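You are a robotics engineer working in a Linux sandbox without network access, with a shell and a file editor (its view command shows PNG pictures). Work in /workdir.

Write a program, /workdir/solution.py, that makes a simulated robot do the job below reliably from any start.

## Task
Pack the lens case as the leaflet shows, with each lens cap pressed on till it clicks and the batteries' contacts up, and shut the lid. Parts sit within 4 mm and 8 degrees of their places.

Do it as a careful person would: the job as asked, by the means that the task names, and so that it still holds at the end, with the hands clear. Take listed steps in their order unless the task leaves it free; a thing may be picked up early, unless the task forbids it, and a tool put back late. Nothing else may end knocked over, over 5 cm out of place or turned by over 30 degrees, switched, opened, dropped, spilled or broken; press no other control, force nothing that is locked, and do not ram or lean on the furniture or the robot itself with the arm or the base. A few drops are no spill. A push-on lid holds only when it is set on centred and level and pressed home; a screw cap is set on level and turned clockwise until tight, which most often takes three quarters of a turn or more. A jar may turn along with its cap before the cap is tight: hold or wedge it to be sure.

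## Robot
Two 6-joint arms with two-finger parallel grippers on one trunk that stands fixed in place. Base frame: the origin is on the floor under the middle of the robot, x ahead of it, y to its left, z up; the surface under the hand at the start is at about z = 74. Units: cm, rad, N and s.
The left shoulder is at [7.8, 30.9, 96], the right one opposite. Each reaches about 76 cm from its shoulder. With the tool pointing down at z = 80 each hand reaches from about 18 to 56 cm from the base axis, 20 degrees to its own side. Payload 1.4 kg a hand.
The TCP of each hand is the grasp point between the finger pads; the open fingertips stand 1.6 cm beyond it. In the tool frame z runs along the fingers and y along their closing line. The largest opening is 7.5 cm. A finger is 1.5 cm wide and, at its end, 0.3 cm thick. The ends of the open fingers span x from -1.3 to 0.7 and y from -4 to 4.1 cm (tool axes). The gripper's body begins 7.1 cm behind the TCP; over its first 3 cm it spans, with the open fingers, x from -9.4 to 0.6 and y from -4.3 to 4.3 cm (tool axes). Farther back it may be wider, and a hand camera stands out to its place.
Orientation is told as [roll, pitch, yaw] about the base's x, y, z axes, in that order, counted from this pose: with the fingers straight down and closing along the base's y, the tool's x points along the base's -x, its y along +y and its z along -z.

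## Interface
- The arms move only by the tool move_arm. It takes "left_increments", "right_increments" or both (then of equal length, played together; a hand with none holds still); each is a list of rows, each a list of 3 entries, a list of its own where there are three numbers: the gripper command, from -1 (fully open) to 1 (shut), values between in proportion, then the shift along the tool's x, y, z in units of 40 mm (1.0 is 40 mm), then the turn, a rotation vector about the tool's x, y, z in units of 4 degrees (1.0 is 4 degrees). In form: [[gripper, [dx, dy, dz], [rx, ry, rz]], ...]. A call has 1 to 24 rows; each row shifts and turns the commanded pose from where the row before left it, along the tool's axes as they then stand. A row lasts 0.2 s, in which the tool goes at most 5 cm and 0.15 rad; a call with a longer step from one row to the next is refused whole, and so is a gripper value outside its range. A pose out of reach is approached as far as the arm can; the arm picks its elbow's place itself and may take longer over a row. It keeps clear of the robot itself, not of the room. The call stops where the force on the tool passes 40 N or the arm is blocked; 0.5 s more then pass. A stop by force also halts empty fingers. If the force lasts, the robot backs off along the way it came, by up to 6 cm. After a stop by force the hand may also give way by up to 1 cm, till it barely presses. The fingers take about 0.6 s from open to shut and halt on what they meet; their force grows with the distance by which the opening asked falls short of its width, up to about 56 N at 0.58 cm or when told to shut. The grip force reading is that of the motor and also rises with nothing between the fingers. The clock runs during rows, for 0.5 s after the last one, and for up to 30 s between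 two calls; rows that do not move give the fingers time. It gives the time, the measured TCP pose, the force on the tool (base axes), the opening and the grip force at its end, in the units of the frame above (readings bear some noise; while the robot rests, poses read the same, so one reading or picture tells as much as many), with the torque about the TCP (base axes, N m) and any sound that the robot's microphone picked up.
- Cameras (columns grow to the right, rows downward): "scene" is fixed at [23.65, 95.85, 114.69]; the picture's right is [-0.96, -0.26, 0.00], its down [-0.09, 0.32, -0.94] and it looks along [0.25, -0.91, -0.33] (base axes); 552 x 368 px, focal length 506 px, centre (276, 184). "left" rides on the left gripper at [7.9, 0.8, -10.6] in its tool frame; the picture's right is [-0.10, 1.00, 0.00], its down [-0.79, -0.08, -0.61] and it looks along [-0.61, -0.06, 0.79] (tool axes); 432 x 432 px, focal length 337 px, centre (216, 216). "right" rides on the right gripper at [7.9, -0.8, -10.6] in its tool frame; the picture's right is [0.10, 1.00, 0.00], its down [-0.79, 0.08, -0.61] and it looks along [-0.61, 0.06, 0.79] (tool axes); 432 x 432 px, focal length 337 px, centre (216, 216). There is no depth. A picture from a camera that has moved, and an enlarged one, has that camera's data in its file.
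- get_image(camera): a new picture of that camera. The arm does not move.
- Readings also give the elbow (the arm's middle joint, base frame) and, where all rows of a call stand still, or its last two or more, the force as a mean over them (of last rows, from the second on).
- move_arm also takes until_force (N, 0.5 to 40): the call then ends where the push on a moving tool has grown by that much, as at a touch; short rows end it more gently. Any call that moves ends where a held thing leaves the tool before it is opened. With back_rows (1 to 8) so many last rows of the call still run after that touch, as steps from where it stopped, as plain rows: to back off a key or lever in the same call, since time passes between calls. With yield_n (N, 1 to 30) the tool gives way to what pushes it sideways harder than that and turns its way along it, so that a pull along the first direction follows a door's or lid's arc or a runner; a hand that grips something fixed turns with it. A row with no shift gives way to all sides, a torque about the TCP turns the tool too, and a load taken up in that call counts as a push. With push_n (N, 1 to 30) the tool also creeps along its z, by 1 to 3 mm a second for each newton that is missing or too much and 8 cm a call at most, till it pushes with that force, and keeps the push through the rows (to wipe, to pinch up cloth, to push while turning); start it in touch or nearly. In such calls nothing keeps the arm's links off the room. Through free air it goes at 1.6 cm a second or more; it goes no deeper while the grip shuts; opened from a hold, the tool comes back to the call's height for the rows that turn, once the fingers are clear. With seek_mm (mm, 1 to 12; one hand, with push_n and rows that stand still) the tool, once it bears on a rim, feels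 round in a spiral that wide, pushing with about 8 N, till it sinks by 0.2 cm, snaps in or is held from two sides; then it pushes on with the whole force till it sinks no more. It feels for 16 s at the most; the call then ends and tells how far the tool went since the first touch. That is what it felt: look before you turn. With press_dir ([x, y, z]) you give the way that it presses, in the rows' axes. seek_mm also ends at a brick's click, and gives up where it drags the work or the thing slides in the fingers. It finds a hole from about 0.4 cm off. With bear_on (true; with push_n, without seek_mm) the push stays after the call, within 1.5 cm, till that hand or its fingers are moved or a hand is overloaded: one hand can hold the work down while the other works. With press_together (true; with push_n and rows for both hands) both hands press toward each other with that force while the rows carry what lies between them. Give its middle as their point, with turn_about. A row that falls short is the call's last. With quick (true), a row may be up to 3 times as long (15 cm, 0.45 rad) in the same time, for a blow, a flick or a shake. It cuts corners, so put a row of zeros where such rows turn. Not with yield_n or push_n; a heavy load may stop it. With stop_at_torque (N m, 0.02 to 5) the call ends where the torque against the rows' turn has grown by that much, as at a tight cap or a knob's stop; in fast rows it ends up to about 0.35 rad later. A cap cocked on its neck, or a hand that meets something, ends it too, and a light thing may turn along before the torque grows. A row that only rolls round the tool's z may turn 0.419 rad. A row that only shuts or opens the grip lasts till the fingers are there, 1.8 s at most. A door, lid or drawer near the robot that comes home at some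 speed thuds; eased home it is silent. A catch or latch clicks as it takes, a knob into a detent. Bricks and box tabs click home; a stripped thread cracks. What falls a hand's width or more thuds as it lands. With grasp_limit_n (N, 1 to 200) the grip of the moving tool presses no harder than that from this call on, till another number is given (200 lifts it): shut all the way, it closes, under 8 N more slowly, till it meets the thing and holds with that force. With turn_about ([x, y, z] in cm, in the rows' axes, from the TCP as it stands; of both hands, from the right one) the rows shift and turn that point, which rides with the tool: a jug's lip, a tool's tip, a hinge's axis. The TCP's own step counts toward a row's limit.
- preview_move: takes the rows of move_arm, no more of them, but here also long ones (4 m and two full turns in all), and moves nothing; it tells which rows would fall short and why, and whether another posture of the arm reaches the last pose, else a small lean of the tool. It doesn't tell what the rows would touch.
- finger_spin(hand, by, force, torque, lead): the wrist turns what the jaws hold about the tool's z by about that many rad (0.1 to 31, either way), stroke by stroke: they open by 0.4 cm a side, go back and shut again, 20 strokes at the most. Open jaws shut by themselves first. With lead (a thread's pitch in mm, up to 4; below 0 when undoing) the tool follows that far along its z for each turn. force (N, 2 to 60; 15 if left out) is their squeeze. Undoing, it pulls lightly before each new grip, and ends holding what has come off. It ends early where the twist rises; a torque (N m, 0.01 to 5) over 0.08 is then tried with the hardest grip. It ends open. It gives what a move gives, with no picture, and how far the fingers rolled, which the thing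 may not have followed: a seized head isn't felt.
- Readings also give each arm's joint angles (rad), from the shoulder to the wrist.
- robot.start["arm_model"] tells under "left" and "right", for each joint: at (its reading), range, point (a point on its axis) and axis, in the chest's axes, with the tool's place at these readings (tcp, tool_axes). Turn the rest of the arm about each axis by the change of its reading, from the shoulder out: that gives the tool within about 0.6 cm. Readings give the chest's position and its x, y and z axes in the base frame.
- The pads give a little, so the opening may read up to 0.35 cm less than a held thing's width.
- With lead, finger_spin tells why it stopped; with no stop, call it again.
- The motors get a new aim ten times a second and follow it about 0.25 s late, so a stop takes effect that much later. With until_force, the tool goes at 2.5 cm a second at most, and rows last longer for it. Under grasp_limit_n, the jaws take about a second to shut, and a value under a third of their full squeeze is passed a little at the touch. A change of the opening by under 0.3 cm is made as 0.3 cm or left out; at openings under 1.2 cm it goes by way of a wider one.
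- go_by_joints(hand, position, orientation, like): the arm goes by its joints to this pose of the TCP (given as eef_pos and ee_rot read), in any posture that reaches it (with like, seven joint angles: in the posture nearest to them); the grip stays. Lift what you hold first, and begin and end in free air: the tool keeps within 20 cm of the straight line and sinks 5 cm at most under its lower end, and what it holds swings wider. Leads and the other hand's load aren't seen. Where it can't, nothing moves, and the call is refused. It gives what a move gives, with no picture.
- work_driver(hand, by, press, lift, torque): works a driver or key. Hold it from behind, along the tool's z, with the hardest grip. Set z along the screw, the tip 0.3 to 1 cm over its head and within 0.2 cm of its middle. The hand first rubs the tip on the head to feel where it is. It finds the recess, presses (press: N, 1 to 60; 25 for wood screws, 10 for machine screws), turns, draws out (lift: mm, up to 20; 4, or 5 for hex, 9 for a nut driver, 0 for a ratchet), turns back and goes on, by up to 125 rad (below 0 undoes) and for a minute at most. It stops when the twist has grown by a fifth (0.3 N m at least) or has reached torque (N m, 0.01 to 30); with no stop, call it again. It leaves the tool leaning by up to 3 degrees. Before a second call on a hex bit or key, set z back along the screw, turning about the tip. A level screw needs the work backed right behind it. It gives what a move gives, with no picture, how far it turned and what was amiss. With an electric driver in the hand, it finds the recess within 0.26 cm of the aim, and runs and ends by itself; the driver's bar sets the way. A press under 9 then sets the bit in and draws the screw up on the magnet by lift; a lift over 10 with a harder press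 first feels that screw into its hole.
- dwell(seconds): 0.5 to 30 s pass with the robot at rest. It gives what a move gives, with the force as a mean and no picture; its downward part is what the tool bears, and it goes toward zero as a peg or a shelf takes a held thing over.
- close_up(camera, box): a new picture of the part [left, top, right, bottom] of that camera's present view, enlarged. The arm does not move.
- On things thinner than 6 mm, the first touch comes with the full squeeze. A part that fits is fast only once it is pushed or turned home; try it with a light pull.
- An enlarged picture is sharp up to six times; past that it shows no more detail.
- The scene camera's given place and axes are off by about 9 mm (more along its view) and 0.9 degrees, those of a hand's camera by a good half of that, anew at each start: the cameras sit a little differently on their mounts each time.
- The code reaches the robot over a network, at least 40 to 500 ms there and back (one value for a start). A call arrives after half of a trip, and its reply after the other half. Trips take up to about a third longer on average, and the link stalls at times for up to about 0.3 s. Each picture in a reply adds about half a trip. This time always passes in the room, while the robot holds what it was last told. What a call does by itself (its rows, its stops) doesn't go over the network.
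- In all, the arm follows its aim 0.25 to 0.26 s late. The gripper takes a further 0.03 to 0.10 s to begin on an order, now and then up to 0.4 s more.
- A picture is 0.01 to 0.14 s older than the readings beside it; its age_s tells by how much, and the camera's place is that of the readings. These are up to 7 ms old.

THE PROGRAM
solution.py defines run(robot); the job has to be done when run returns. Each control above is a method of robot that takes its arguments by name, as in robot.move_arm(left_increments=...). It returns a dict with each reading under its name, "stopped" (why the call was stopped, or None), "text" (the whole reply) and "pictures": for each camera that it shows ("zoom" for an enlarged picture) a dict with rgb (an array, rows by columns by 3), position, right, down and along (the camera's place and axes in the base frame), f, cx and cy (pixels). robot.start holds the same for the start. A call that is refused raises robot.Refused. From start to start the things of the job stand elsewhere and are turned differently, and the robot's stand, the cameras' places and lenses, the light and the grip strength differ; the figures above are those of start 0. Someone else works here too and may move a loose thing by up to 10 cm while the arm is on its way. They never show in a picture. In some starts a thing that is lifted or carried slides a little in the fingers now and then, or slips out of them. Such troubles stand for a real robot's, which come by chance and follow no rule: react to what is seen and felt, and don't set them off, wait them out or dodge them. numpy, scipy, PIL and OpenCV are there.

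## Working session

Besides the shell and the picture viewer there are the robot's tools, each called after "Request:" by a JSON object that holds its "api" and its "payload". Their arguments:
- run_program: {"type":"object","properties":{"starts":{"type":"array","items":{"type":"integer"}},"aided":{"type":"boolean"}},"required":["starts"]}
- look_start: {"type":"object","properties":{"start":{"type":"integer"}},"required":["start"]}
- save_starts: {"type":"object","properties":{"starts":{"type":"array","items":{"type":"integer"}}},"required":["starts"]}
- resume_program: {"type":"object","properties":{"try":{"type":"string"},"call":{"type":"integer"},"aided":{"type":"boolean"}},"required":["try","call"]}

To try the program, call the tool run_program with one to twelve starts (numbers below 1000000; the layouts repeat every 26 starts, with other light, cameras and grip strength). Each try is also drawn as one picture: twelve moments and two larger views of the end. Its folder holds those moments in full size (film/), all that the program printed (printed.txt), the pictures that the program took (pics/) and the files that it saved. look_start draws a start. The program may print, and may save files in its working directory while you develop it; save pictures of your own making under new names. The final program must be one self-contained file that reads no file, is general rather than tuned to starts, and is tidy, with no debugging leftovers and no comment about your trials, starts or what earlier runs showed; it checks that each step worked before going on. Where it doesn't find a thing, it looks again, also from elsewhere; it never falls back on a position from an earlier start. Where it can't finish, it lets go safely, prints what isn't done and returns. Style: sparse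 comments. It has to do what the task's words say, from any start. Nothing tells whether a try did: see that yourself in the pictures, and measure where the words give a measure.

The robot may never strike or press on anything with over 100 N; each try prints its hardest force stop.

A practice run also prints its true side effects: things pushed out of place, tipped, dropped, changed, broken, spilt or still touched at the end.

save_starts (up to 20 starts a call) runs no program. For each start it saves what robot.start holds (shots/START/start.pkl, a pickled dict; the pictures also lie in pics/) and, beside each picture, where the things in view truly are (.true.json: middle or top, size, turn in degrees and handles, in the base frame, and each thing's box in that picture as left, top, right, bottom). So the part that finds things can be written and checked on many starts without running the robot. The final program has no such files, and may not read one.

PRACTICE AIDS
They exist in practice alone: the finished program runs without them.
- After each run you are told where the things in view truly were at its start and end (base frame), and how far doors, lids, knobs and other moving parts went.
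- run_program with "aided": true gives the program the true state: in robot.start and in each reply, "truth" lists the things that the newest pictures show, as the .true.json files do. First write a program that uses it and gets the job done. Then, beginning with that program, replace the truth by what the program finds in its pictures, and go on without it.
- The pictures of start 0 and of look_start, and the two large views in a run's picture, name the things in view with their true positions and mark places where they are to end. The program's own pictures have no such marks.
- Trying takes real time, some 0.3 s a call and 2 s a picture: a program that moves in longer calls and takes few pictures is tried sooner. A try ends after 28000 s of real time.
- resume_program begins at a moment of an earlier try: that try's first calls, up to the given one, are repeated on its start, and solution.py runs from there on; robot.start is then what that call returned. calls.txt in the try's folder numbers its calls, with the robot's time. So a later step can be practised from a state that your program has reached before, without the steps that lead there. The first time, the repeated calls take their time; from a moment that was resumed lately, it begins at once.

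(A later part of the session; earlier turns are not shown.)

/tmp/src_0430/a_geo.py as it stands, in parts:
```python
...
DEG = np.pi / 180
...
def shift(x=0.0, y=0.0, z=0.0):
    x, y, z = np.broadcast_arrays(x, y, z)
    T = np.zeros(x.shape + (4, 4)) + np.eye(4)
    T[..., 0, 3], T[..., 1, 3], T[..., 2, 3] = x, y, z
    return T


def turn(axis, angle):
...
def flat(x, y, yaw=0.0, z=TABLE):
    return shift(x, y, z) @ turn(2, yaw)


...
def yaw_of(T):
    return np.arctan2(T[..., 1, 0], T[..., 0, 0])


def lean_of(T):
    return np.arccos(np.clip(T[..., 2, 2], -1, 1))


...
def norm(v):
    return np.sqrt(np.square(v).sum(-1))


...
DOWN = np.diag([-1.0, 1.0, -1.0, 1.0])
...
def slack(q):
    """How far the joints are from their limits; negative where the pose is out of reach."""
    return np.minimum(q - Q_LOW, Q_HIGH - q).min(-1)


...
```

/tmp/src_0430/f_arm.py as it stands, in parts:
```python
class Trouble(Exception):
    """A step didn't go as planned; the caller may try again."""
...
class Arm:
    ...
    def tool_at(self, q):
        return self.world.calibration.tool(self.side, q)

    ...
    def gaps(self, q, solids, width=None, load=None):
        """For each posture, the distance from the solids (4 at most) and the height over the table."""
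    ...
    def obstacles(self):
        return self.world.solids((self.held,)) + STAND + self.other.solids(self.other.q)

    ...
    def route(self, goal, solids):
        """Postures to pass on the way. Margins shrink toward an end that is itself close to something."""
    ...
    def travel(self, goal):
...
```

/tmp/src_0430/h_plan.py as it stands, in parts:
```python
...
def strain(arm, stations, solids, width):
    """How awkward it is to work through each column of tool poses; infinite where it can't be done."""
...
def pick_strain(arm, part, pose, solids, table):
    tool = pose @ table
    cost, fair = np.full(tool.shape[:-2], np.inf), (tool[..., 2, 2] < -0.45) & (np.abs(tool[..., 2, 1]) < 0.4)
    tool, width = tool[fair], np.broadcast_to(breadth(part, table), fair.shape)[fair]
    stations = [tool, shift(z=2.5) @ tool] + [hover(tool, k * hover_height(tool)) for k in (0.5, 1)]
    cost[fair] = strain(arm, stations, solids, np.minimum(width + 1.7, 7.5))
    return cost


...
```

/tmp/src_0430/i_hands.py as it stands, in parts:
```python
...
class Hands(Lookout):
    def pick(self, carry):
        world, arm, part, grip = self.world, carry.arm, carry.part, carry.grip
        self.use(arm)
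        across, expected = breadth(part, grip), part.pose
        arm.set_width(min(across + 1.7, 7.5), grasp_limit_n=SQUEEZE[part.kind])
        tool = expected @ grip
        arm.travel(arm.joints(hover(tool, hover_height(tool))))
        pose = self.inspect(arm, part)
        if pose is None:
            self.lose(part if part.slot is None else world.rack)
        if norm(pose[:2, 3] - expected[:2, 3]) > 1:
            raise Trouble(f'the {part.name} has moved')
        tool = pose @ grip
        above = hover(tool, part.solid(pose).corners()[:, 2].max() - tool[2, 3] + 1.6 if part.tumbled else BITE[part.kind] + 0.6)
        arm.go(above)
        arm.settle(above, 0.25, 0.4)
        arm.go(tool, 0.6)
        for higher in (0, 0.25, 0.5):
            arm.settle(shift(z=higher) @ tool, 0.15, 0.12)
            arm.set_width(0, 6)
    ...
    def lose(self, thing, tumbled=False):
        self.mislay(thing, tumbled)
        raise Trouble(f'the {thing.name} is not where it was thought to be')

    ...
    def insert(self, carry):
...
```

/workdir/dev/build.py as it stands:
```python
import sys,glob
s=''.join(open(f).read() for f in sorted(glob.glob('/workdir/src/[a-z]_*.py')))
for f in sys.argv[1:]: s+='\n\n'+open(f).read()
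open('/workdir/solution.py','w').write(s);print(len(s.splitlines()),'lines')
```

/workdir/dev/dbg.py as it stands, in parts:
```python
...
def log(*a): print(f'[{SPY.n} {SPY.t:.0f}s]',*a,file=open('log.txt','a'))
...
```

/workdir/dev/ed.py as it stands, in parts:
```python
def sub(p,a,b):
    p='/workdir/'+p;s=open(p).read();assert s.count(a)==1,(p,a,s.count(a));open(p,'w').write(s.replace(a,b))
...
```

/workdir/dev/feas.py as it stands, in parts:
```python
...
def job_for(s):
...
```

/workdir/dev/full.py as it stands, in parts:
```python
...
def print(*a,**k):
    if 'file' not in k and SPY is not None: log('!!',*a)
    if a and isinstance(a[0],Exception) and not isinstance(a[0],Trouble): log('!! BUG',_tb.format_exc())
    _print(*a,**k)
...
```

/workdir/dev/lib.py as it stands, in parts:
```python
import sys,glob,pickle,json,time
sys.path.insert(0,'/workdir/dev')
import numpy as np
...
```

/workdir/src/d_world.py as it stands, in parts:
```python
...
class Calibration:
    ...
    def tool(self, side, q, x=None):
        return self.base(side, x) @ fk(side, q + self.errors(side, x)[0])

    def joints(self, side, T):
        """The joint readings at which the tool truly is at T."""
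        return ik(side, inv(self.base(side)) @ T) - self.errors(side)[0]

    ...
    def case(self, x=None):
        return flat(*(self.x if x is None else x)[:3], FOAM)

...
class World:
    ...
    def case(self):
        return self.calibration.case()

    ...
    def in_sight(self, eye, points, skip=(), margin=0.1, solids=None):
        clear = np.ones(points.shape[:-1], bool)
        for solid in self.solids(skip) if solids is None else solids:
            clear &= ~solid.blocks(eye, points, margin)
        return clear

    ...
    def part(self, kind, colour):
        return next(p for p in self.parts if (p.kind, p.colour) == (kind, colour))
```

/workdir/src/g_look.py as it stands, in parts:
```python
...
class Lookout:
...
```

View /workdir/view/a.png

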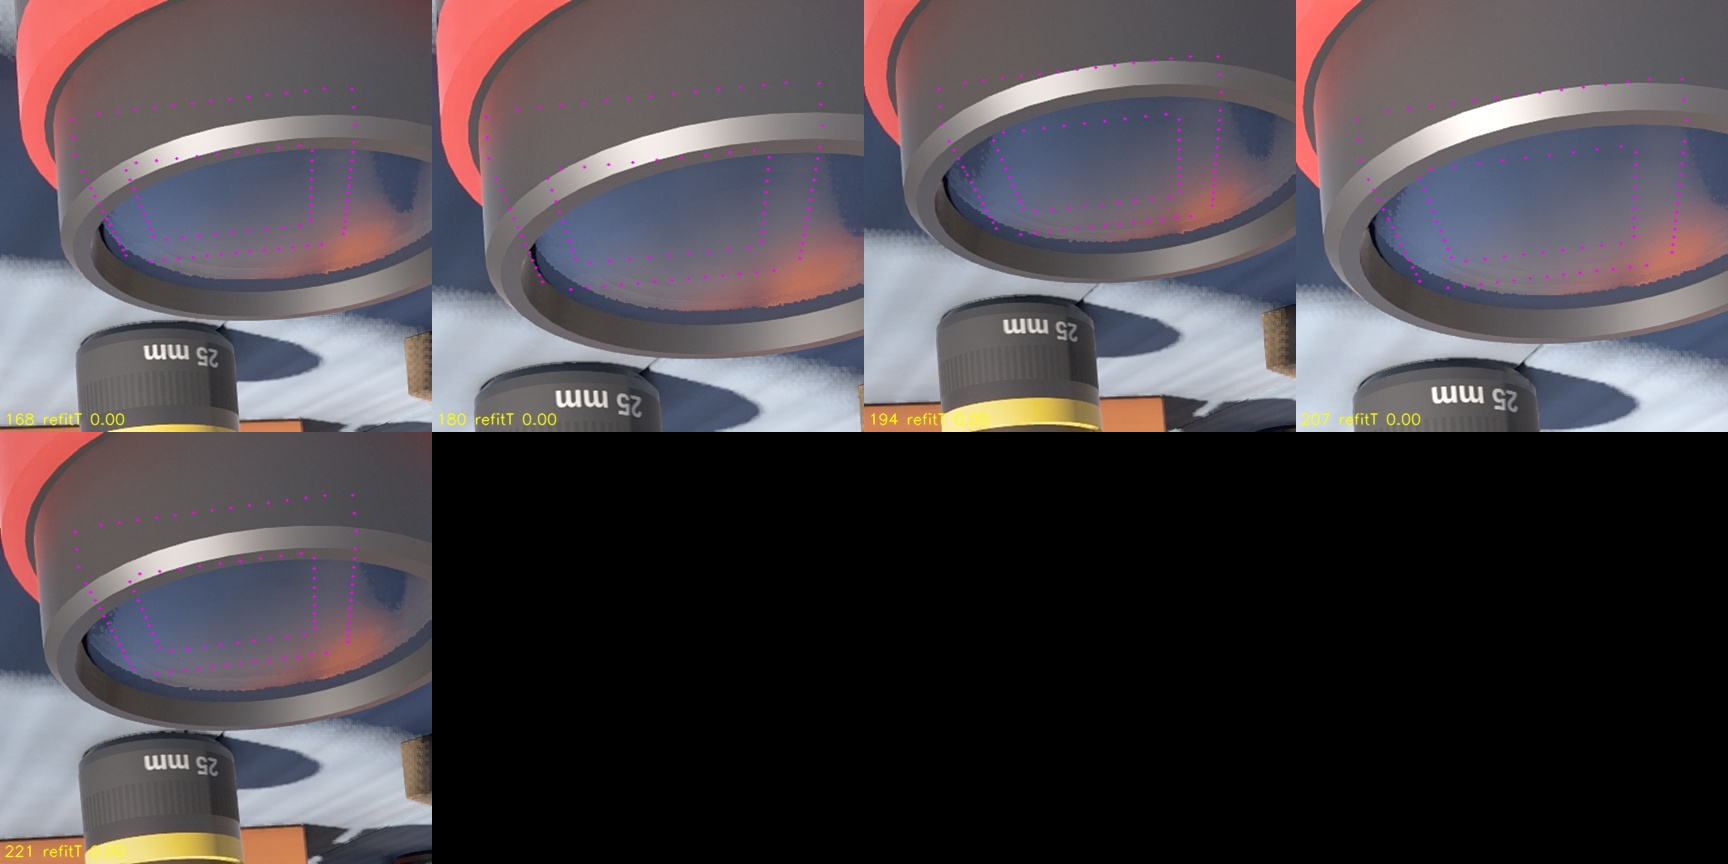

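```bash
cd /workdir; for d in runs/042_* runs/034_* runs/043*; do echo $d $(stat -c '%y' $d/film.png | cut -c12-19) $(ls $d/pics | wc -l); done; cat dev/sim.py; sed -n 120,140p runs/043_start25/log.txt | cut -c1-220
```

```text
runs/042_start33 00:00:00 176
runs/042_start35 00:00:00 220
runs/042_start38 00:00:00 162
runs/042_start44 00:00:00 136
runs/034_start13 00:00:00 458
runs/034_start16 00:00:00 258
runs/034_start17 00:00:00 284
runs/034_start18 00:00:00 278
runs/034_start19 00:00:00 276
runs/034_start21 00:00:00 396
runs/034_start22 00:00:00 300
runs/034_start9 00:00:00 280
runs/043_start25 00:00:00 234
from feas import *
def simulate(s,draw=False):
    j=job_for(s);w=j.world;t0=time.process_time();out=[]
    if s==22: w.part('cap','white').pose=flat(56.2,1.3)
    c0=w.case
    try:
        for _ in range(40):
            m=j.next_move()
            if m is None: raise Trouble('none')
            if isinstance(m,Drag):
                w.calibration.put_case(m.poses[-1],.1);out.append(f'DRAG({m.arm.name[0]} p{m.pocket[0]:.0f},{m.pocket[1]:.0f} {m.length})')
            elif isinstance(m,Swing):
                w.lid=m.goal+2*DEG*(m.goal==LID_AJAR);out.append(f'LID{m.goal/DEG:.0f}:{m.cost:.1f}')
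                if m.goal==0 or m.way is None: break
            else:
                tag=m.part.colour[:1]+m.part.kind[0].upper()+f'{np.degrees(np.arccos(-m.grip[2,2])):.0f}'+m.arm.name[0]
                m.part.slot=None
                if m.seat is None: w.lay(m.part,m.pose);out.append('*'+tag)
                else: m.part.seat=m.seat;out.append(tag+f':{m.cost:.1f}')
    except Trouble as t: out.append('TROUBLE '+str(t))
    print(s,' '.join(out),'| moved',(w.case-c0)[:2,3].round(0),round(wrap(yaw_of(w.case)-yaw_of(c0))/DEG),'t%.0f'%(time.process_time()-t0),flush=True)
if __name__=='__main__':
    for s in map(int,sys.argv[1:]): simulate(s)
[300 648s]   totals [np.float64(0.46)]
[300 648s]   make_out True ([48.9, 16.3, 75.7], 23) tumbled True TRUE [([51.1, 21.6, 77.0], 72)]
[300 648s]   search True [('green lens', 0.71), ('orange filter', 2.16), ('grey filter', 6.36)] leaflet True
[300 648s] MOVE grey filter left tilt 21 5 lean 23 0 cost 2.2 from [49.43 15.45] err 6.36 aside [43.62 24.98]
[303 660s]   refitT None was ([48.9, 16.3, 75.7], 23) TRUE [([51.1, 21.6, 77.0], 72)]
[303 660s] !! the grey filter is not where it was thought to be
[303 660s] RECOVER
[306 664s]   search True [('green lens', 0.71), ('orange filter', 2.16), ('grey filter', 'none')] leaflet True
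[308 669s]   sightings grey filter [([53.4, 25.2, 77.3], 113), ([51.8, 19.8, 77.0], 158)] TRUE [([51.1, 21.6, 77.0], 72)]
[313 684s]   totals [np.float64(0.51)]
[313 684s]   make_out True ([54.1, 24.7, 76.8], 25) tumbled True TRUE [([51.1, 21.6, 77.0], 72)]
[313 684s]   search True [('green lens', 0.71), ('orange filter', 2.16), ('grey filter', 4.7)] leaflet True
[313 684s] INF
[313 684s] === RESULT True [([51.1, 21.6, 77.0], 72)]
[313 684s] === DROP battery
[313 684s] MOVE battery right tilt 0 0 lean 0 0 cost 2.8 from [ 29.01 -34.62] err 0.15 aside [ 30.63 -34.12]
[316 695s] !! the left arm was stopped on its way
[316 695s] RECOVER
[317 696s]   search True [('green lens', 0.71), ('orange filter', 2.16), ('grey filter', 4.7)] leaflet True
[317 696s]   search True [('green lens', 0.71), ('orange filter', 2.16), ('grey filter', 4.7)] leaflet True
[317 696s] === FOUND True [([29.1, -34.7, 76.6], 0), ([41.6, -37.4, 76.6], 0)]
```

```bash
cd /workdir; tail -12 runs/043_start25/trace.txt | cut -c1-330; tail -8 runs/043_start25/calls.txt | cut -c1-200; tail -5 runs/043_start25/log.txt | cut -c1-200; cat dev/dbg.py | head -70
```

```text
307 669.1 left 18 at [46.67 21.13 93.59] off [-0.16 -0.41 -0.11] F [-2.1  0.4 -0.7] w 6.73 {}
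309 677.2 left 22 at [53.73 28.31 88.93] off [-0.43  0.76 -0.78] F [-0.9 -0.3  0. ] w 6.73 {}
311 682.8 left 24 at [51.35 20.77 91.41] off [-1.09 -1.13 -0.35] F [-1.2  1.7 -0.7] w 6.73 {}
312 683.8 left 2 at [51.35 20.77 91.42] off [-1.09 -1.13 -0.34] F [ 0.8 -0.7  0. ] w 6.73 {}
314 693.8 left 17 at [ 33.65  46.39 106.73] off [14.53  4.49  1.28] F [2.4 1.  1.4] w 6.73 {}
315 694.6 left 7 at [ 32.4   46.33 107.05] off [13.27  4.47  1.61] F [2.  0.8 0.5] w 6.73 {}
316 695.4 left 7 at [ 30.08  46.28 107.36] off [10.91  4.48  1.95] F [2.8 1.3 1.9] w 6.73 {}
317 696.4 left 2 at [ 30.06  46.28 107.35] off [-0.01  0.   -0.01] F [1.4 1.1 0.9] w 6.73 {}
318 697.4 left 7 at [ 28.37  46.01 107.52] off [9.17 4.26 2.13] F [-3.6 -2.5 -5.7] w 6.73 {}
319 698.2 left 6 at [ 26.66  45.77 107.72] off [7.43 4.07 2.36] F [2.9 2.1 1. ] w 6.73 {}
320 699.0 left 5 at [ 24.69  45.19 107.7 ] off [5.42 3.54 2.36] F [4.3 2.2 4.5] w 6.73 {}
321 700.2 right 3 at [ 18.12 -43.37 106.04] off [-0.26  0.18  0.17] F [ 0.5 -0.9  0.4] w 0.0 {}
314 693.8 s move_arm
315 694.6 s move_arm
316 695.4 s move_arm
317 696.4 s move_arm
318 697.4 s move_arm
319 698.2 s move_arm
320 699.0 s move_arm
321 700.2 s move_arm
[317 696s]   search True [('green lens', 0.71), ('orange filter', 2.16), ('grey filter', 4.7)] leaflet True
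[317 696s] === FOUND True [([29.1, -34.7, 76.6], 0), ([41.6, -37.4, 76.6], 0)]
[317 696s] === RESULT False [([29.1, -34.7, 76.6], 0), ([41.6, -37.4, 76.6], 0)]
[321 700s] !! Not done: pack the red lens, pack the yellow lens, pack the green lens, pack the white lens, pack the red cap, pack the yellow cap, pack the green cap, pack the white cap, pack the orang
[321 700s] END cpu 140
# ---- development appendix ----
import json as _json, time as _time, pickle as _pickle, traceback as _tb, os as _os
np.set_printoptions(precision=2,suppress=True,linewidth=200)
class Spy:
    def __init__(s,r): s.r=r;s.start=r.start;s.Refused=r.Refused;s.n=0;s.t=0;s.truth={};s.last=r.start;s.note(r.start)
    def note(s,x):
        s.now=x.get('truth') or getattr(s,'now',[])
        new={}
        if x.get('truth'): print(_json.dumps([s.n,s.t,[{k:t[k] for k in('name','centre','yaw','tilt','foot_top_z','now') if k in t} for t in x['truth']]]),file=open('truth.jsonl','a'))
        for t in x.get('truth') or []: new.setdefault(t['name'],[]).append(t)
        for n,l in new.items():
            s.truth[n]=l+[o for o in s.truth.get(n,[]) if n=='camera battery' and len(l)<2 and norm(np.subtract(o['centre'],l[0]['centre']))>3][:1]
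    def __getattr__(s,name):
        def f(**k):
            x=getattr(s.r,name)(**k);s.n+=1;s.t=x.get('t',s.t);s.note(x)
            if 't' in x: s.last=x
            if name!='get_image' and name!='close_up' and JOB is not None:
                for a in JOB.arms:
                    if a.name+'_increments' in k:
                        c=copy.copy(a);c.read(x);rows=k[a.name+'_increments']
                        print(s.n,round(s.t,1),a.name,len(rows),'at',c.tool[:3,3],'off',fk(a.side,c.q)[:3,3]-a.aim[:3,3],'F',c.force,'w',c.width,{q:v for q,v in k.items() if 'incr' not in q},file=open('trace.txt','a'))
                        if len(k)>1: print('   ',x['text'][:600].replace('\n',' | '),file=open('trace.txt','a'))
            for l in x['text'].splitlines():
                if any(w in l.lower() for w in('sound','heard','click','thud','left the','slip')): log('TEXT',l[:200])
            if x.get('stopped'): log('STOP',x['stopped'][:130])
            if x.get('pictures'): s.pic=list(x['pictures'].values())[0]
            return x
        return f
SPY=None;JOB=None
def log(*a): print(f'[{SPY.n} {SPY.t:.0f}s]',*a,file=open('log.txt','a'))
def tname(t): return {'lens':f'{t.colour}-ringed lens','cap':f'{t.colour} lens cap','battery':'camera battery','rack':'filter rack','filter':f'{t.colour} filter'}[t.kind]
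def true_case():
    c=SPY.truth['lens case'][0];return flat(*c['centre'][:2],c['yaw']*DEG,FOAM)@shift(y=1.3)
def true_poses(t): return [flat(*x['centre'][:2],x['yaw']*DEG,x['foot_top_z'][0]) for x in SPY.truth.get(tname(t),[])]
def true_err(t):
    if t.pose is None: return 'none'
    if not true_poses(t) or 'lens case' not in SPY.truth: return '?'
    G=JOB.world.case@inv(true_case());return round(float(min(norm((G@P)[:2,3]-t.pose[:2,3]) for P in true_poses(t))),2)
_vi=View.__init__
def _v(s,p,a): _vi(s,p,a);s.rgb=np.asarray(p['rgb']);s.n=SPY.n
View.__init__=_v
def snap(v,items,tag):
    im=np.ascontiguousarray((255*(v.rgb/255.)**.7).astype(np.uint8));im[np.isnan(v.log[...,0])&(np.indices(im.shape[:2]).sum(0)%12==0)]=0
    for m,T,idx in items:
        for pts,col in((m.place[m.facing(inv(T)[:3,3])],(255,0,255)),(m.place[idx] if len(idx) else m.place[:0],(0,255,255))):
            uv=v.pixels(apply(T,pts))
            for p in uv[np.isfinite(uv[:,0])]:
                if abs(p).max()<3000: cv2.circle(im,(int((p[0]-.5)*16),int((p[1]-.5)*16)),14,col,-1,16,4)
    cv2.putText(im,f'{v.n} {tag}',(4,424),0,0.5,(255,255,0),1,16);_os.makedirs('dbg',exist_ok=True);cv2.imwrite(f'dbg/{v.n:04d}_{tag.split()[0]}.jpg',im[...,::-1])
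_fi=Fit.__init__
def _f(s,view,model,*a,**k): _fi(s,view,model,*a,**k);s.model=model;view.last=s
Fit.__init__=_f
def traced(cls,name,after):
    old=getattr(cls,name)
    def new(s,*a,**k):
        r=old(s,*a,**k);after(s,r,*a,**k);return r
    setattr(cls,name,new)
def _refit(s,r,view,thing,pose,within):
    f=getattr(view,'last',None);tag=f'refit {thing.name} '+(f'm{r.merit:.2f} s{r.support:.2f} moved {r.world[:3,3]-pose[:3,3]}' if r else 'NONE')
    snap(view,[(f.model,f.pose,f.index)] if f else [],tag);log(' ',tag);dump(view,'refit',part=thing.name,pose=pose,within=within)
traced(World,'refit',_refit)
def save_state(j,fn=None):
    w=j.world;_pickle.dump(dict(x=w.calibration.x,P=w.calibration.P,leaflet=w.leaflet,lid=w.lid,table=w.table,things=[(t.pose,t.seat) for t in w.parts+[w.rack]],extra=[(t.slot,t.tumbled,t.last_pose) for t in w.parts+[w.rack]],truth=SPY.truth,n=SPY.n,
        lens={a.name:a.lens for a in j.arms},grip=[a.grip for a in j.arms],more={k:getattr(j,k,None) for k in('hopeful','peeked')}),open(fn or f'state{SPY.n}.pkl','wb'))
def load_state(cls,robot,fn):
    global SPY,JOB
    S=_pickle.load(open(fn,'rb'));SPY=Spy(robot);SPY.start=dict(robot.start,pictures=S['lens']);SPY.n=S['n'];SPY.truth=S['truth'];JOB=j=cls(SPY);w=j.world
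    w.calibration.x,w.calibration.P,w.leaflet,w.lid,w.case_known=S['x'],S['P'],S['leaflet'],S['lid'],True
    w.table=S.get('table',np.array([[25.,-40],[70,40]]))
    for t,(p,k) in zip(w.parts+[w.rack],S['things']):
```

```bash
cd /workdir; sed -n 310,316p runs/043_start25/calls.txt; grep -n "^29[89]\|^30[0-9]\|^31[0-4]" runs/043_start25/trace.txt | cut -c1-140; cat > /tmp/x.py <<'EOF'
def run(robot):
    np.set_printoptions(precision=2,suppress=True,linewidth=200)
    r=robot.get_image(camera='left');r2=robot.get_image(camera='right')
    class R:
        start=dict(robot.start,**{k:v for k,v in r.items() if k!='pictures'});start['pictures']={'left':r['pictures']['left'],'right':r2['pictures']['right']}
        Refused=robot.Refused
        def move_arm(s,**k):
            x=robot.move_arm(**k);print(len(k['left_increments']),x['text'][:700]);return x
    l=Lookout(R());a=l.arms[1];print(a.q,a.park,r['left_joint angles'])
    path=a.route(a.park,a.obstacles());print(np.array(path))
    try: a.travel(a.park)
    except Trouble as t: print(t)
    print(a.q,a.lead)
EOF
python dev/build.py /tmp/x.py
```

```text
310 677.3 s close_up
311 682.8 s move_arm
312 683.8 s move_arm
313 683.9 s close_up
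314 693.8 s move_arm
315 694.6 s move_arm
316 695.4 s move_arm
199:299 647.8 left 20 at [43.26 20.92 89.49] off [ 0.86 -1.11  1.98] F [ 2.6  0.2 -0.1] w 2.51 {}
200:301 655.5 left 1 at [43.27 20.96 89.58] off [0.01 0.03 0.1 ] F [ 3.3 -0.4  0. ] w 6.73 {'grasp_limit_n': 25}
202:302 659.9 left 19 at [46.92 18.06 81.78] off [-0.74  0.4  -0.81] F [-0.8 -0.4  0.9] w 6.73 {}
203:304 661.2 left 2 at [46.92 18.06 81.78] off [0. 0. 0.] F [-0.6  0.   1. ] w 6.73 {}
204:305 663.3 left 7 at [46.94 18.08 84.35] off [ 0.02  0.01 -0.45] F [ 0.6 -0.3 -1.2] w 6.73 {}
205:306 664.5 left 3 at [46.77 18.3  86.09] off [0.05 0.01 0.09] F [-0.5  0.8 -1.9] w 6.73 {}
206:307 669.1 left 18 at [46.67 21.13 93.59] off [-0.16 -0.41 -0.11] F [-2.1  0.4 -0.7] w 6.73 {}
207:309 677.2 left 22 at [53.73 28.31 88.93] off [-0.43  0.76 -0.78] F [-0.9 -0.3  0. ] w 6.73 {}
208:311 682.8 left 24 at [51.35 20.77 91.41] off [-1.09 -1.13 -0.35] F [-1.2  1.7 -0.7] w 6.73 {}
209:312 683.8 left 2 at [51.35 20.77 91.42] off [-1.09 -1.13 -0.34] F [ 0.8 -0.7  0. ] w 6.73 {}
210:314 693.8 left 17 at [ 33.65  46.39 106.73] off [14.53  4.49  1.28] F [2.4 1.  1.4] w 6.73 {}
2483 lines
```

Request:
{"api": "resume_program", "payload": {"try": "043_start25", "call": 313}}

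```text
start 25: the program crashed; ended at 684 s after 2 calls; force stops 0; side effects: none; picture: runs/044_start25/film.png
truly, at the start (base frame, cm): lens case middle [41.3, -13.3, 75.9], turned -78.0 degrees; red-ringed lens middle [32.8, 31.4, 76.4], turned -117.0 degrees; yellow-ringed lens middle [37.5, 13.2, 76.6], turned 90.0 degrees; green-ringed lens middle [52.6, 32.6, 76.7], turned 97.0 degrees; white-ringed lens middle [60.7, -4.6, 76.9], turned 96.0 degrees; orange filter middle [49.8, 15.9, 77.1], turned -118.0 degrees; blue filter middle [53.8, 23.3, 77.1], turned -118.0 degrees; grey filter middle [51.8, 19.6, 77.1], turned -118.0 degrees; camera battery middle [29.3, -34.4, 76.6], turned -106.0 degrees; camera battery middle [37.5, -35.6, 76.6], turned 64.0 degrees; red lens cap middle [50.6, -50.4, 74.7], turned 158.0 degrees; yellow lens cap middle [32.5, -44.4, 74.7], turned 174.0 degrees; green lens cap middle [63.9, -32.7, 74.7], turned 10.0 degrees; white lens cap middle [61.3, -14.6, 74.7], turned -16.0 degrees; lens case lid middle [56.8, -9.9, 85.5], turned to 108.0 degrees (shut 0.0, open 108.0); filter rack middle [51.8, 19.6, 75.0], turned -118.0 degrees
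truly, at the end (base frame, cm): lens case middle [41.3, -13.3, 75.9], turned -78.0 degrees; red-ringed lens middle [32.8, 31.4, 76.4], turned -117.0 degrees; yellow-ringed lens middle [37.5, 13.2, 76.6], turned 90.0 degrees; green-ringed lens middle [52.6, 32.6, 76.7], turned 97.0 degrees; white-ringed lens middle [60.7, -4.6, 76.9], turned 96.0 degrees; orange filter middle [35.7, 24.0, 74.4], turned 28.0 degrees; blue filter middle [54.0, 23.7, 77.2], turned -118.0 degrees; grey filter middle [51.5, 21.8, 77.0], turned -106.0 degrees; camera battery middle [29.3, -34.4, 76.6], turned -106.0 degrees; camera battery middle [41.8, -37.2, 76.6], turned 93.0 degrees; red lens cap middle [50.6, -50.4, 74.7], turned 158.0 degrees; yellow lens cap middle [32.5, -44.4, 74.7], turned 174.0 degrees; green lens cap middle [63.9, -32.7, 74.7], turned 10.0 degrees; white lens cap middle [61.3, -14.6, 74.7], turned -16.0 degrees; filter rack middle [51.8, 19.6, 75.0], turned -118.0 degrees; leaflet middle [78.4, 18.3, 87.3], turned -99.0 degrees
truly, parts that move: lens case lid turns from 0 (shut) to 108 (open) degrees: 108 at the start, 108 to 108 on the way, 108 at the end
Traceback (most recent call last):
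  File "solution.py", line 2479, in run
    l=Lookout(R());a=l.arms[1];print(a.q,a.park,r['left_joint angles'])
                                                ~^^^^^^^^^^^^^^^^^^^^^
KeyError: 'left_joint angles'
```

```bash
cd /workdir; sed -i "s/,r\['left_joint angles'\])/,robot.start.get('left_joint angles'))/" /tmp/x.py; python dev/build.py /tmp/x.py
```

```text
2483 lines
```

Request:
{"api": "resume_program", "payload": {"try": "043_start25", "call": 313}}

```text
start 25: the program ran to its end; ended at 688 s after 3 calls; force stops 0; side effects: none; picture: runs/045_start25/film.png
truly, at the start (base frame, cm): lens case middle [41.3, -13.3, 75.9], turned -78.0 degrees; red-ringed lens middle [32.8, 31.4, 76.4], turned -117.0 degrees; yellow-ringed lens middle [37.5, 13.2, 76.6], turned 90.0 degrees; green-ringed lens middle [52.6, 32.6, 76.7], turned 97.0 degrees; white-ringed lens middle [60.7, -4.6, 76.9], turned 96.0 degrees; orange filter middle [49.8, 15.9, 77.1], turned -118.0 degrees; blue filter middle [53.8, 23.3, 77.1], turned -118.0 degrees; grey filter middle [51.8, 19.6, 77.1], turned -118.0 degrees; camera battery middle [29.3, -34.4, 76.6], turned -106.0 degrees; camera battery middle [37.5, -35.6, 76.6], turned 64.0 degrees; red lens cap middle [50.6, -50.4, 74.7], turned 158.0 degrees; yellow lens cap middle [32.5, -44.4, 74.7], turned 174.0 degrees; green lens cap middle [63.9, -32.7, 74.7], turned 10.0 degrees; white lens cap middle [61.3, -14.6, 74.7], turned -16.0 degrees; lens case lid middle [56.8, -9.9, 85.5], turned to 108.0 degrees (shut 0.0, open 108.0); filter rack middle [51.8, 19.6, 75.0], turned -118.0 degrees
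truly, at the end (base frame, cm): lens case middle [41.3, -13.3, 75.9], turned -78.0 degrees; red-ringed lens middle [32.8, 31.4, 76.4], turned -117.0 degrees; yellow-ringed lens middle [37.5, 13.2, 76.6], turned 90.0 degrees; green-ringed lens middle [52.6, 32.6, 76.7], turned 97.0 degrees; white-ringed lens middle [60.7, -4.6, 76.9], turned 96.0 degrees; orange filter middle [35.7, 24.0, 74.4], turned 28.0 degrees; blue filter middle [54.0, 23.7, 77.2], turned -118.0 degrees; grey filter middle [51.5, 21.8, 77.0], turned -106.0 degrees; camera battery middle [29.3, -34.4, 76.6], turned -106.0 degrees; camera battery middle [41.8, -37.2, 76.6], turned 93.0 degrees; red lens cap middle [50.6, -50.4, 74.7], turned 158.0 degrees; yellow lens cap middle [32.5, -44.4, 74.7], turned 174.0 degrees; green lens cap middle [63.9, -32.7, 74.7], turned 10.0 degrees; white lens cap middle [61.3, -14.6, 74.7], turned -16.0 degrees
truly, parts that move: lens case lid turns from 0 (shut) to 108 (open) degrees: 108 at the start, 108 to 108 on the way, 108 at the end
[-0.43  0.83  1.02  1.2  -0.42  0.86] [ 0.75 -0.3   1.75  1.48  0.    0.  ] [0.426, 0.833, 0.0, 1.019, 1.206, 1.988, -0.855]
[[-0.43  0.83  1.02  1.2  -0.42  0.86]
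 [ 0.75 -0.3   1.75  1.48  0.    0.  ]]
17 t: 688.2
left_eef_pos: [19.89, 43.03, 105.82]
left_ee_rot: [0.004, -0.222, 0.738]
left_ft_force: [0.6, -1.3, -2.1]
left_mean force: [1.32, 1.1, 1.7]
left_ft_torque: [0.13, -0.03, 0.03]
left_gripper_width: 7.49
left_finger_force: 0.1
left_joint angles: [-0.749, -0.29, 0.0, 1.738, 1.471, 1.573, -0.01]
left_elbow: [1.91, 26.21, 121.29]
right_eef_pos: [19.02, -43.31, 106.46]
right_ee_rot: [-0.019, -0.213, -0.763]
right_ft_force: [0.4, 0.0, 0.8]
right_mean force: [0.38, -0.35, 0.12]
right_ft_torque: [0.02, -0.02, 0.01]
right_gripper_width: 0.0
right_finger_force: 2.0
right_joint angles: [-0.778, -0.288, 0.0, 1.71, 1.506, 1.587, -0.016]
right_elbow: [2.1, -26.09, 121.3]
left joints allow a turn ab
[ 0.75 -0.29  1.74  1.47 -0.    0.01] [ 0.   -0.01  0.01  0.01  0.   -0.01]
```

```bash
cd /workdir; cat > /tmp/e.py <<'EOF'
import sys; sys.path.insert(0,'/workdir/dev')
from ed import *
sub('src/h_plan.py', """    cost[fair] = strain(arm, stations, solids, np.minimum(width + 1.7, 7.5))
""", """    shown = arm.world.in_sight((stations[-1] @ arm.mount)[:, :3, 3], (tool @ shift(z=1.1))[:, :3, 3], margin=0.6, solids=solids)
    cost[fair] = strain(arm, stations, solids, np.minimum(width + 1.7, 7.5)) + 3 * ~shown
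""")
sub('src/i_hands.py', """        if pose is None:
            self.lose(part if part.slot is None else world.rack)
""", """        if pose is None:
            world.empty += [(expected @ part.middle)[:2, 3]] * part.tumbled
            self.lose(part if part.slot is None else world.rack)
""")
EOF
python /tmp/e.py; cat > dev/drop.py <<'EOF'
# deliberate drops: DROP(part) -> bool is asked at each travel with a held part
_rng=np.random.default_rng(5)
DROP=lambda part:False
_travel=Arm.travel
def _tr(s,goal):
    if s.held is None or not DROP(s.held): return _travel(s,goal)
    def play(poses,*a,**k):
        del s.play
        poses=list(poses);n=int(_rng.integers(2,len(poses)));held=s.held
        s.play(poses[:n],0);P=s.tool@s.hold;s.held=None;s.grip=1-(s.width+1.0)/3.75
        s.play(poses[n:n+2],2);s.grip=1.0;s.play([],5);s.held=held
        log('DROPPED',held.name,'row',n,'of',len(poses),'at',P[:3,3],'lean',round(lean_of(P)/DEG))
        raise Trouble(f'the {held.name} has slipped out')
    s.play=play
    try: return _travel(s,goal)
    finally: s.__dict__.pop('play',None)
Arm.travel=_tr
EOF
cat dev/par.sh dev/feas.py; python dev/build.py >/dev/null; cd dev; (time (python sim.py 0 1 2 3 4 5 6 7 8 9 11 12 > /tmp/s1.txt & python sim.py 13 14 15 16 17 18 19 20 21 22 24 25 > /tmp/s2.txt; wait)) 2>&1 | grep real; cat /tmp/s1.txt /tmp/s2.txt
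```

```text
export OMP_NUM_THREADS=1 OPENBLAS_NUM_THREADS=1
s=$1; shift; a=(); b=(); i=0; for x in "$@"; do if (( i%2 )); then b+=($x); else a+=($x); fi; i=$((i+1)); done
python $s "${a[@]}" > /tmp/o1 2>&1 & python $s "${b[@]}" > /tmp/o2 2>&1; wait; cat /tmp/o1 /tmp/o2
from lib import *
class FakeRobot:
    Refused=KeyboardInterrupt
    start={'stopped':None,'text':'','pictures':{h:{'position':np.zeros(3)} for h in ('left','right')}}
    for h,y in(('left',42),('right',-42)): start.update({h+'_ee_rot':[0,0,0],h+'_eef_pos':[25,y,102],h+'_gripper_width':7.5,h+'_ft_force':[0,0,0]})
def job_for(s):
    j=Packer(FakeRobot());w=j.world;th=truth_db()[s];w.calibration.put_case(true_case(th),.1);w.case_known=True
    for t in w.parts+[w.rack]:
        c=[x for x in th if x['name']==tname(t)]
        if t.kind=='battery' and t is w.parts[-1]: c=[x for x in c if norm(np.subtract(x['centre'][:2],c[0]['centre'][:2]))>3]
        if c: t.pose=flat(*c[0]['centre'][:2],c[0]['yaw']*DEG,TABLE+RACK_FLOOR*(t.kind=='filter'))
    for t in w.loose('filter'): t.slot=inv(w.rack.pose)@t.pose
    l=[x for x in th if x['name']=='leaflet']
    if l: w.leaflet=flat(*l[0]['centre'][:2],l[0]['yaw']*DEG)@shift(y=-9.4)
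    C=np.vstack([x.corners() for x in w.solids(('lid','leaflet'))])[:,:2];w.table=np.array([C.min(0),C.max(0)]);w.table[0,0]=25 if s in(6,8,9,15,17,18,19,21,23,25) else 30 if s in(3,10,20) else 20
    for a in j.arms: a.q=a.park.copy()
    return j
if __name__=='__main__':
  for s in map(int,sys.argv[1:]):
    j=job_for(s);w=j.world;t0=time.process_time();take,place=j.troubles(w.case,[])
    miss=[p.name for p in w.parts if p.pose is None]
    print(s,'unknown',miss,'| take',[p.name for p in w.parts if p.pose is not None and not take(p)],'| place',[p.name for p in w.parts[:-1] if not place(p)],'| lid',[round(float(plan_lid(a,w,w.case,w.parts)[0]),1) for a in j.arms],'t%.1f'%(time.process_time()-t0),flush=True)
def job_from(fn):
    j=job_for(0);w=j.world;S=pickle.load(open('/workdir/runs/'+fn,'rb'))
    w.calibration.x,w.calibration.P,w.leaflet,w.lid,w.table=S['x'],S['P'],S['leaflet'],S['lid'],S['table']
    for t,(p,k) in zip(w.parts+[w.rack],S['things']): t.pose,t.seat=p,k
    for t,e in zip(w.parts+[w.rack],S.get('extra',[])): t.slot,t.tumbled,t.last_pose=e
    return j
real	2m43.252s
0 DRAG(r p10,-4 3) LID60:0.8 *yC16r *gL24l LID108:0.8 yL0l:1.1 rL0l:1.2 gL16l:1.2 wL24l:1.8 gC0r:1.2 yC0r:1.3 rC8r:2.5 wC16r:2.5 bF8l:1.4 gF8l:1.4 oF48l:6.2 B0r:1.3 B0r:1.3 LID0:1.2 | moved [-1.  2.] -6 t15
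1 LID60:0.8 *wL32r LID108:0.8 wL0r:1.0 yL8l:1.2 rL0l:1.2 gL16l:1.8 gC0r:1.3 wC8r:1.4 yC8r:1.7 rC16r:3.0 oF8l:1.3 bF8l:1.4 gF8l:1.4 B0r:1.2 B0r:1.4 LID0:1.2 | moved [0. 0.] 0 t8
2 LID60:0.7 *yC0r *B24r LID108:0.7 yL8r:1.1 wL24l:2.4 *rL0l rL24r:2.0 gL40l:3.4 wC0r:0.8 gC0r:1.1 yC8r:1.6 rC24r:3.2 oF32r:3.0 gF40r:3.9 bF48r:5.1 B8r:1.3 B0r:1.7 LID0:1.4 | moved [0. 0.] 0 t14
3 rL24l:2.0 yL32l:2.6 *wL0l wL24r:1.7 gL40l:4.3 wC16r:2.7 gC24r:3.0 rC32r:4.0 yC48r:6.7 bF16l:1.7 oF16l:1.8 gF24l:2.2 B0r:1.5 B0r:1.5 LID0:1.4 | moved [0. 0.] 0 t8
4 LID60:0.6 *gC16r LID108:0.6 *gL0l gL8r:0.9 yL32r:2.5 rL32r:2.7 wL32l:2.9 wC0r:0.8 gC0r:0.9 yC16r:2.4 rC24r:3.6 gF24l:2.8 bF32l:3.0 oF40l:4.0 B8r:1.6 B0r:1.9 LID0:0.7 | moved [0. 0.] 0 t10
5 rL0l:1.2 gL8r:1.3 yL8l:1.5 wL32l:3.3 gC8r:1.4 yC0r:1.4 rC0r:1.5 wC8r:2.5 bF0l:1.3 oF0l:1.4 gF0l:1.4 B8r:1.3 B16r:2.3 LID0:1.4 | moved [0. 0.] 0 t6
6 LID60:1.1 *yC48r *rC48r LID108:1.1 yL0l:1.3 rL0l:1.3 gL24l:1.7 wL32l:3.1 wC0r:1.6 yC0l:1.7 rC0l:1.8 gC16r:2.7 bF8l:1.3 oF8l:1.4 gF8l:1.4 B0r:1.3 B8r:1.4 LID0:1.5 | moved [0. 0.] 0 t9
7 LID60:0.8 *rL16r LID108:0.7 yL16r:1.3 rL8r:1.3 gL32l:2.5 wL40r:3.6 rC0r:1.5 yC0r:1.5 wC8r:1.9 gC40r:5.4 bF8l:1.4 gF8l:1.5 oF0l:1.7 B0r:1.4 B8r:1.5 LID0:1.3 | moved [0. 0.] 0 t12
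8 *gC0l DRAG(l p4,4 9) yL16l:1.3 rL16l:2.3 gL24l:2.5 wL40l:4.2 rC0l:1.5 yC24r:3.0 gC24l:3.1 wC48r:6.0 bF16l:1.8 gF24l:2.9 *oF40l oF8l:1.4 B24r:2.9 B40r:4.3 LID0:1.2 | moved [-8. -3.] 0 t19
9 DRAG(r p11,4 3) LID60:0.7 *yC16r *wC40r LID108:0.7 gL24r:2.1 wL24l:2.3 rL40r:3.7 yL40l:3.8 wC0r:0.8 yC8r:1.5 rC32r:4.1 gC40r:5.6 gF32l:3.0 bF40l:4.1 oF48l:5.7 B0r:1.3 B0r:1.4 LID0:1.0 | moved [3. 0.] 2 t18
11 LID60:0.7 *gC32l LID108:0.7 wL8l:0.9 gL0l:0.9 yL0l:1.1 rL0l:1.3 gC0l:1.4 wC8r:1.6 yC8l:2.1 *rC8r rC8l:2.5 oF0l:1.4 gF8l:1.5 bF16l:2.0 B8l:1.5 B24r:2.3 LID0:1.3 | moved [0. 0.] 0 t12
12 LID60:0.8 *gL40r *rC32r LID108:0.8 gL0r:1.0 yL8l:1.3 rL0l:1.3 wL32l:2.5 gC0r:1.3 wC8r:1.7 rC16r:2.8 yC48r:7.0 bF0l:1.3 gF8l:1.4 oF0l:1.6 B0r:1.3 B0r:1.3 LID0:1.3 | moved [0. 0.] 0 t13
13 DRAG(r p10,-4 3) LID60:0.8 *wC40l LID108:0.8 yL8l:1.1 rL0l:1.2 gL16l:1.3 wL32l:2.8 yC0r:1.4 gC0r:2.2 wC32l:3.7 rC40r:5.9 oF0l:1.3 bF0l:1.3 gF0l:1.4 B0r:1.3 B0r:1.3 LID0:1.0 | moved [-2. -2.] -3 t17
14 yL0l:0.9 gL8l:0.9 rL8l:1.3 wL16l:1.3 yC0r:2.1 gC8r:2.1 rC8r:2.7 wC32r:4.7 bF0l:1.4 gF0l:1.5 oF8l:1.5 B8r:1.5 B0r:1.5 LID0:0.9 | moved [0. 0.] 0 t12
15 yL8l:1.1 gL24l:1.9 wL40l:3.4 rL56l:7.3 rC8r:3.0 yC24r:3.0 gC24r:3.3 wC32r:3.7 bF8l:1.6 gF8l:1.7 oF40l:4.5 B8r:1.6 B16r:2.3 LID0:0.7 | moved [0. 0.] 0 t6
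16 yL0l:1.4 rL0l:1.5 gL16l:1.9 wL32l:2.5 gC0r:1.2 wC8r:1.4 yC8r:1.7 rC40r:5.5 oF0l:1.3 bF0l:1.3 gF8l:1.3 B0r:1.3 B16r:3.0 LID0:0.9 | moved [0. 0.] 0 t9
17 DRAG(l p-11,4 5) LID60:0.8 *gL8l LID108:0.8 yL0l:0.9 gL0l:1.0 wL16l:1.1 rL16l:1.5 rC0r:1.8 yC16r:2.3 *gC0r gC0l:1.5 *wC0r wC16l:2.2 bF16l:1.6 gF16l:1.7 oF8l:3.6 B24r:2.1 B40r:4.0 LID0:1.0 | moved [-5. -1.] 4 t18
18 LID60:0.7 *B8r *B8r LID108:0.7 wL16l:1.7 yL24r:1.9 rL40r:3.8 gL56l:6.3 gC0r:0.9 rC16r:2.6 *wC32r wC0r:0.8 yC40r:5.0 gF32l:3.1 bF40l:4.5 oF40l:5.5 B0r:1.3 B0r:1.4 LID0:1.4 | moved [0. 0.] 0 t17
19 LID60:0.8 *wC40r LID108:0.8 rL0l:1.3 yL0l:1.3 gL24l:1.7 wL32l:2.4 gC0r:1.3 wC0r:1.4 yC8r:1.9 rC40r:5.2 oF16l:1.6 gF16l:1.7 bF16l:1.7 B0r:1.3 B0r:1.3 LID0:1.1 | moved [0. 0.] 0 t10
20 DRAG(l p-11,4 5) rL8l:1.7 yL24l:1.9 gL40l:4.0 *wL0l wL48r:5.0 rC8r:2.6 yC24r:3.1 gC32r:4.4 wC48r:5.9 oF16l:2.3 bF24l:3.4 gF32l:4.0 B32r:2.9 B40r:4.9 LID0:1.0 | moved [-4.  1.] 5 t15
21 DRAG(r p10,-4 5) LID60:1.1 *wC40r LID108:1.1 rL0l:1.3 yL0l:1.5 gL24l:1.7 wL32l:2.9 wC8r:1.9 gC16r:2.3 yC24r:3.0 rC32r:4.3 oF16l:1.6 bF16l:1.6 gF16l:1.7 B0r:1.3 B0r:1.5 LID0:1.5 | moved [-3.  1.] -11 t15
22 DRAG(r p10,-4 5) LID60:0.8 *wC32r LID108:0.8 gL8l:1.1 yL8l:1.2 rL0l:1.3 wL24l:2.1 gC0r:1.2 wC8r:1.2 yC8r:2.4 rC24l:3.8 oF0l:1.3 gF0l:1.3 bF8l:1.3 B0r:1.4 B16r:2.0 LID0:1.1 | moved [-3.  1.] -11 t17
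24 DRAG(r p10,-4 3) LID60:0.8 *rC16r LID108:0.8 yL0l:1.1 rL0l:1.2 gL16l:1.2 wL24r:1.8 gC0r:1.3 wC8r:1.3 rC16r:2.4 yC48l:7.5 bF0l:1.3 oF8l:1.4 gF0l:1.4 B0r:1.3 B0r:1.4 LID0:1.2 | moved [-2.  1.] -7 t14
25 DRAG(r p-3,4 3) LID60:0.6 *wC32r *wL48l LID108:0.6 wL8r:1.0 rL8l:1.3 yL24r:1.8 gL32l:3.5 wC0r:1.6 yC8r:1.7 rC8r:2.0 gC24r:3.6 oF8l:1.5 bF8l:1.6 gF16l:1.9 B0r:1.2 B0r:1.3 LID0:1.1 | moved [-3. -0.] 4 t11
```

```bash
cd /workdir/dev; cat > t.py <<'EOF'
from feas import *
j=job_for(10);w=j.world
for t in w.parts+[w.rack]: print(t.name,None if t.pose is None else t.pose[:2,3].round(1),None if t.pose is None else [round(norm(t.pose[:2,3]-[6,y]),1) for y in(-30,30)])
print(w.case[:2,3],yaw_of(w.case)/DEG,w.leaflet[:2,3],yaw_of(w.leaflet)/DEG,w.table)
p=w.part('cap','yellow')
# farthest reach of a cap grip by tilt
for arm in j.arms[:1]:
  for tilt in (32,40,48,56,64,72):
    best=0
    for r in np.arange(55,76,.5):
        pose=flat(6+r,-30);t=tilt*DEG
        pad=1.4-1.15+0.5*np.cos(t)+0.65*np.sin(t)
        for roll in (0,):
            tool=pose@shift(z=pad)@turn(1,-t)@DOWN@shift(z=-1.1)
            q=arm.joints(tool)
            if slack(q)>0.0 and norm((arm.tool_at(q)-tool)[:3,3])<.05: best=r;g=arm.gaps(q,[],6.8)
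    print(tilt,best,g)
EOF
python t.py; ls /workdir/shots/10/pics; python sim.py 10
```

```text
red lens [37.9 22. ] [np.float64(61.0), np.float64(32.9)]
yellow lens [35.9 31.5] [np.float64(68.4), np.float64(29.9)]
green lens [49.7 20.5] [np.float64(66.8), np.float64(44.7)]
white lens [46.7 32.4] [np.float64(74.5), np.float64(40.8)]
red cap [ 53.1 -33.3] [np.float64(47.2), np.float64(78.9)]
yellow cap [ 73.8 -14.7] [np.float64(69.5), np.float64(81.2)]
green cap [ 37.7 -36. ] [np.float64(32.3), np.float64(73.2)]
white cap [67.3  3.2] [np.float64(69.7), np.float64(66.9)]
orange filter [58.3 25. ] [np.float64(75.9), np.float64(52.5)]
blue filter [58.4 33.4] [np.float64(82.3), np.float64(52.5)]
grey filter [58.4 29.2] [np.float64(79.1), np.float64(52.4)]
battery [ 69.5 -32.7] [np.float64(63.6), np.float64(89.2)]
battery [ 46.6 -40.6] [np.float64(42.0), np.float64(81.4)]
rack [58.4 29.2] [np.float64(79.1), np.float64(52.4)]
[48.714 -6.966] -111.0 [74.091 35.592] -82.0 [[ 30.    -42.503]
 [ 76.348  35.7  ]]
32 62.5 [4.    0.283]
40 66.0 [4.    0.293]
48 69.0 [4.    0.299]
56 71.5 [ 4.    -1.233]
64 73.5 [ 4.    -3.363]
72 75.0 [ 4.    -5.468]
000_left.json
000_left.png
000_left.true.json
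000_right.json
000_right.png
000_right.true.json
000_scene.json
000_scene.png
000_scene.true.json
10 TROUBLE none | moved [0. 0.] 0 t18
```

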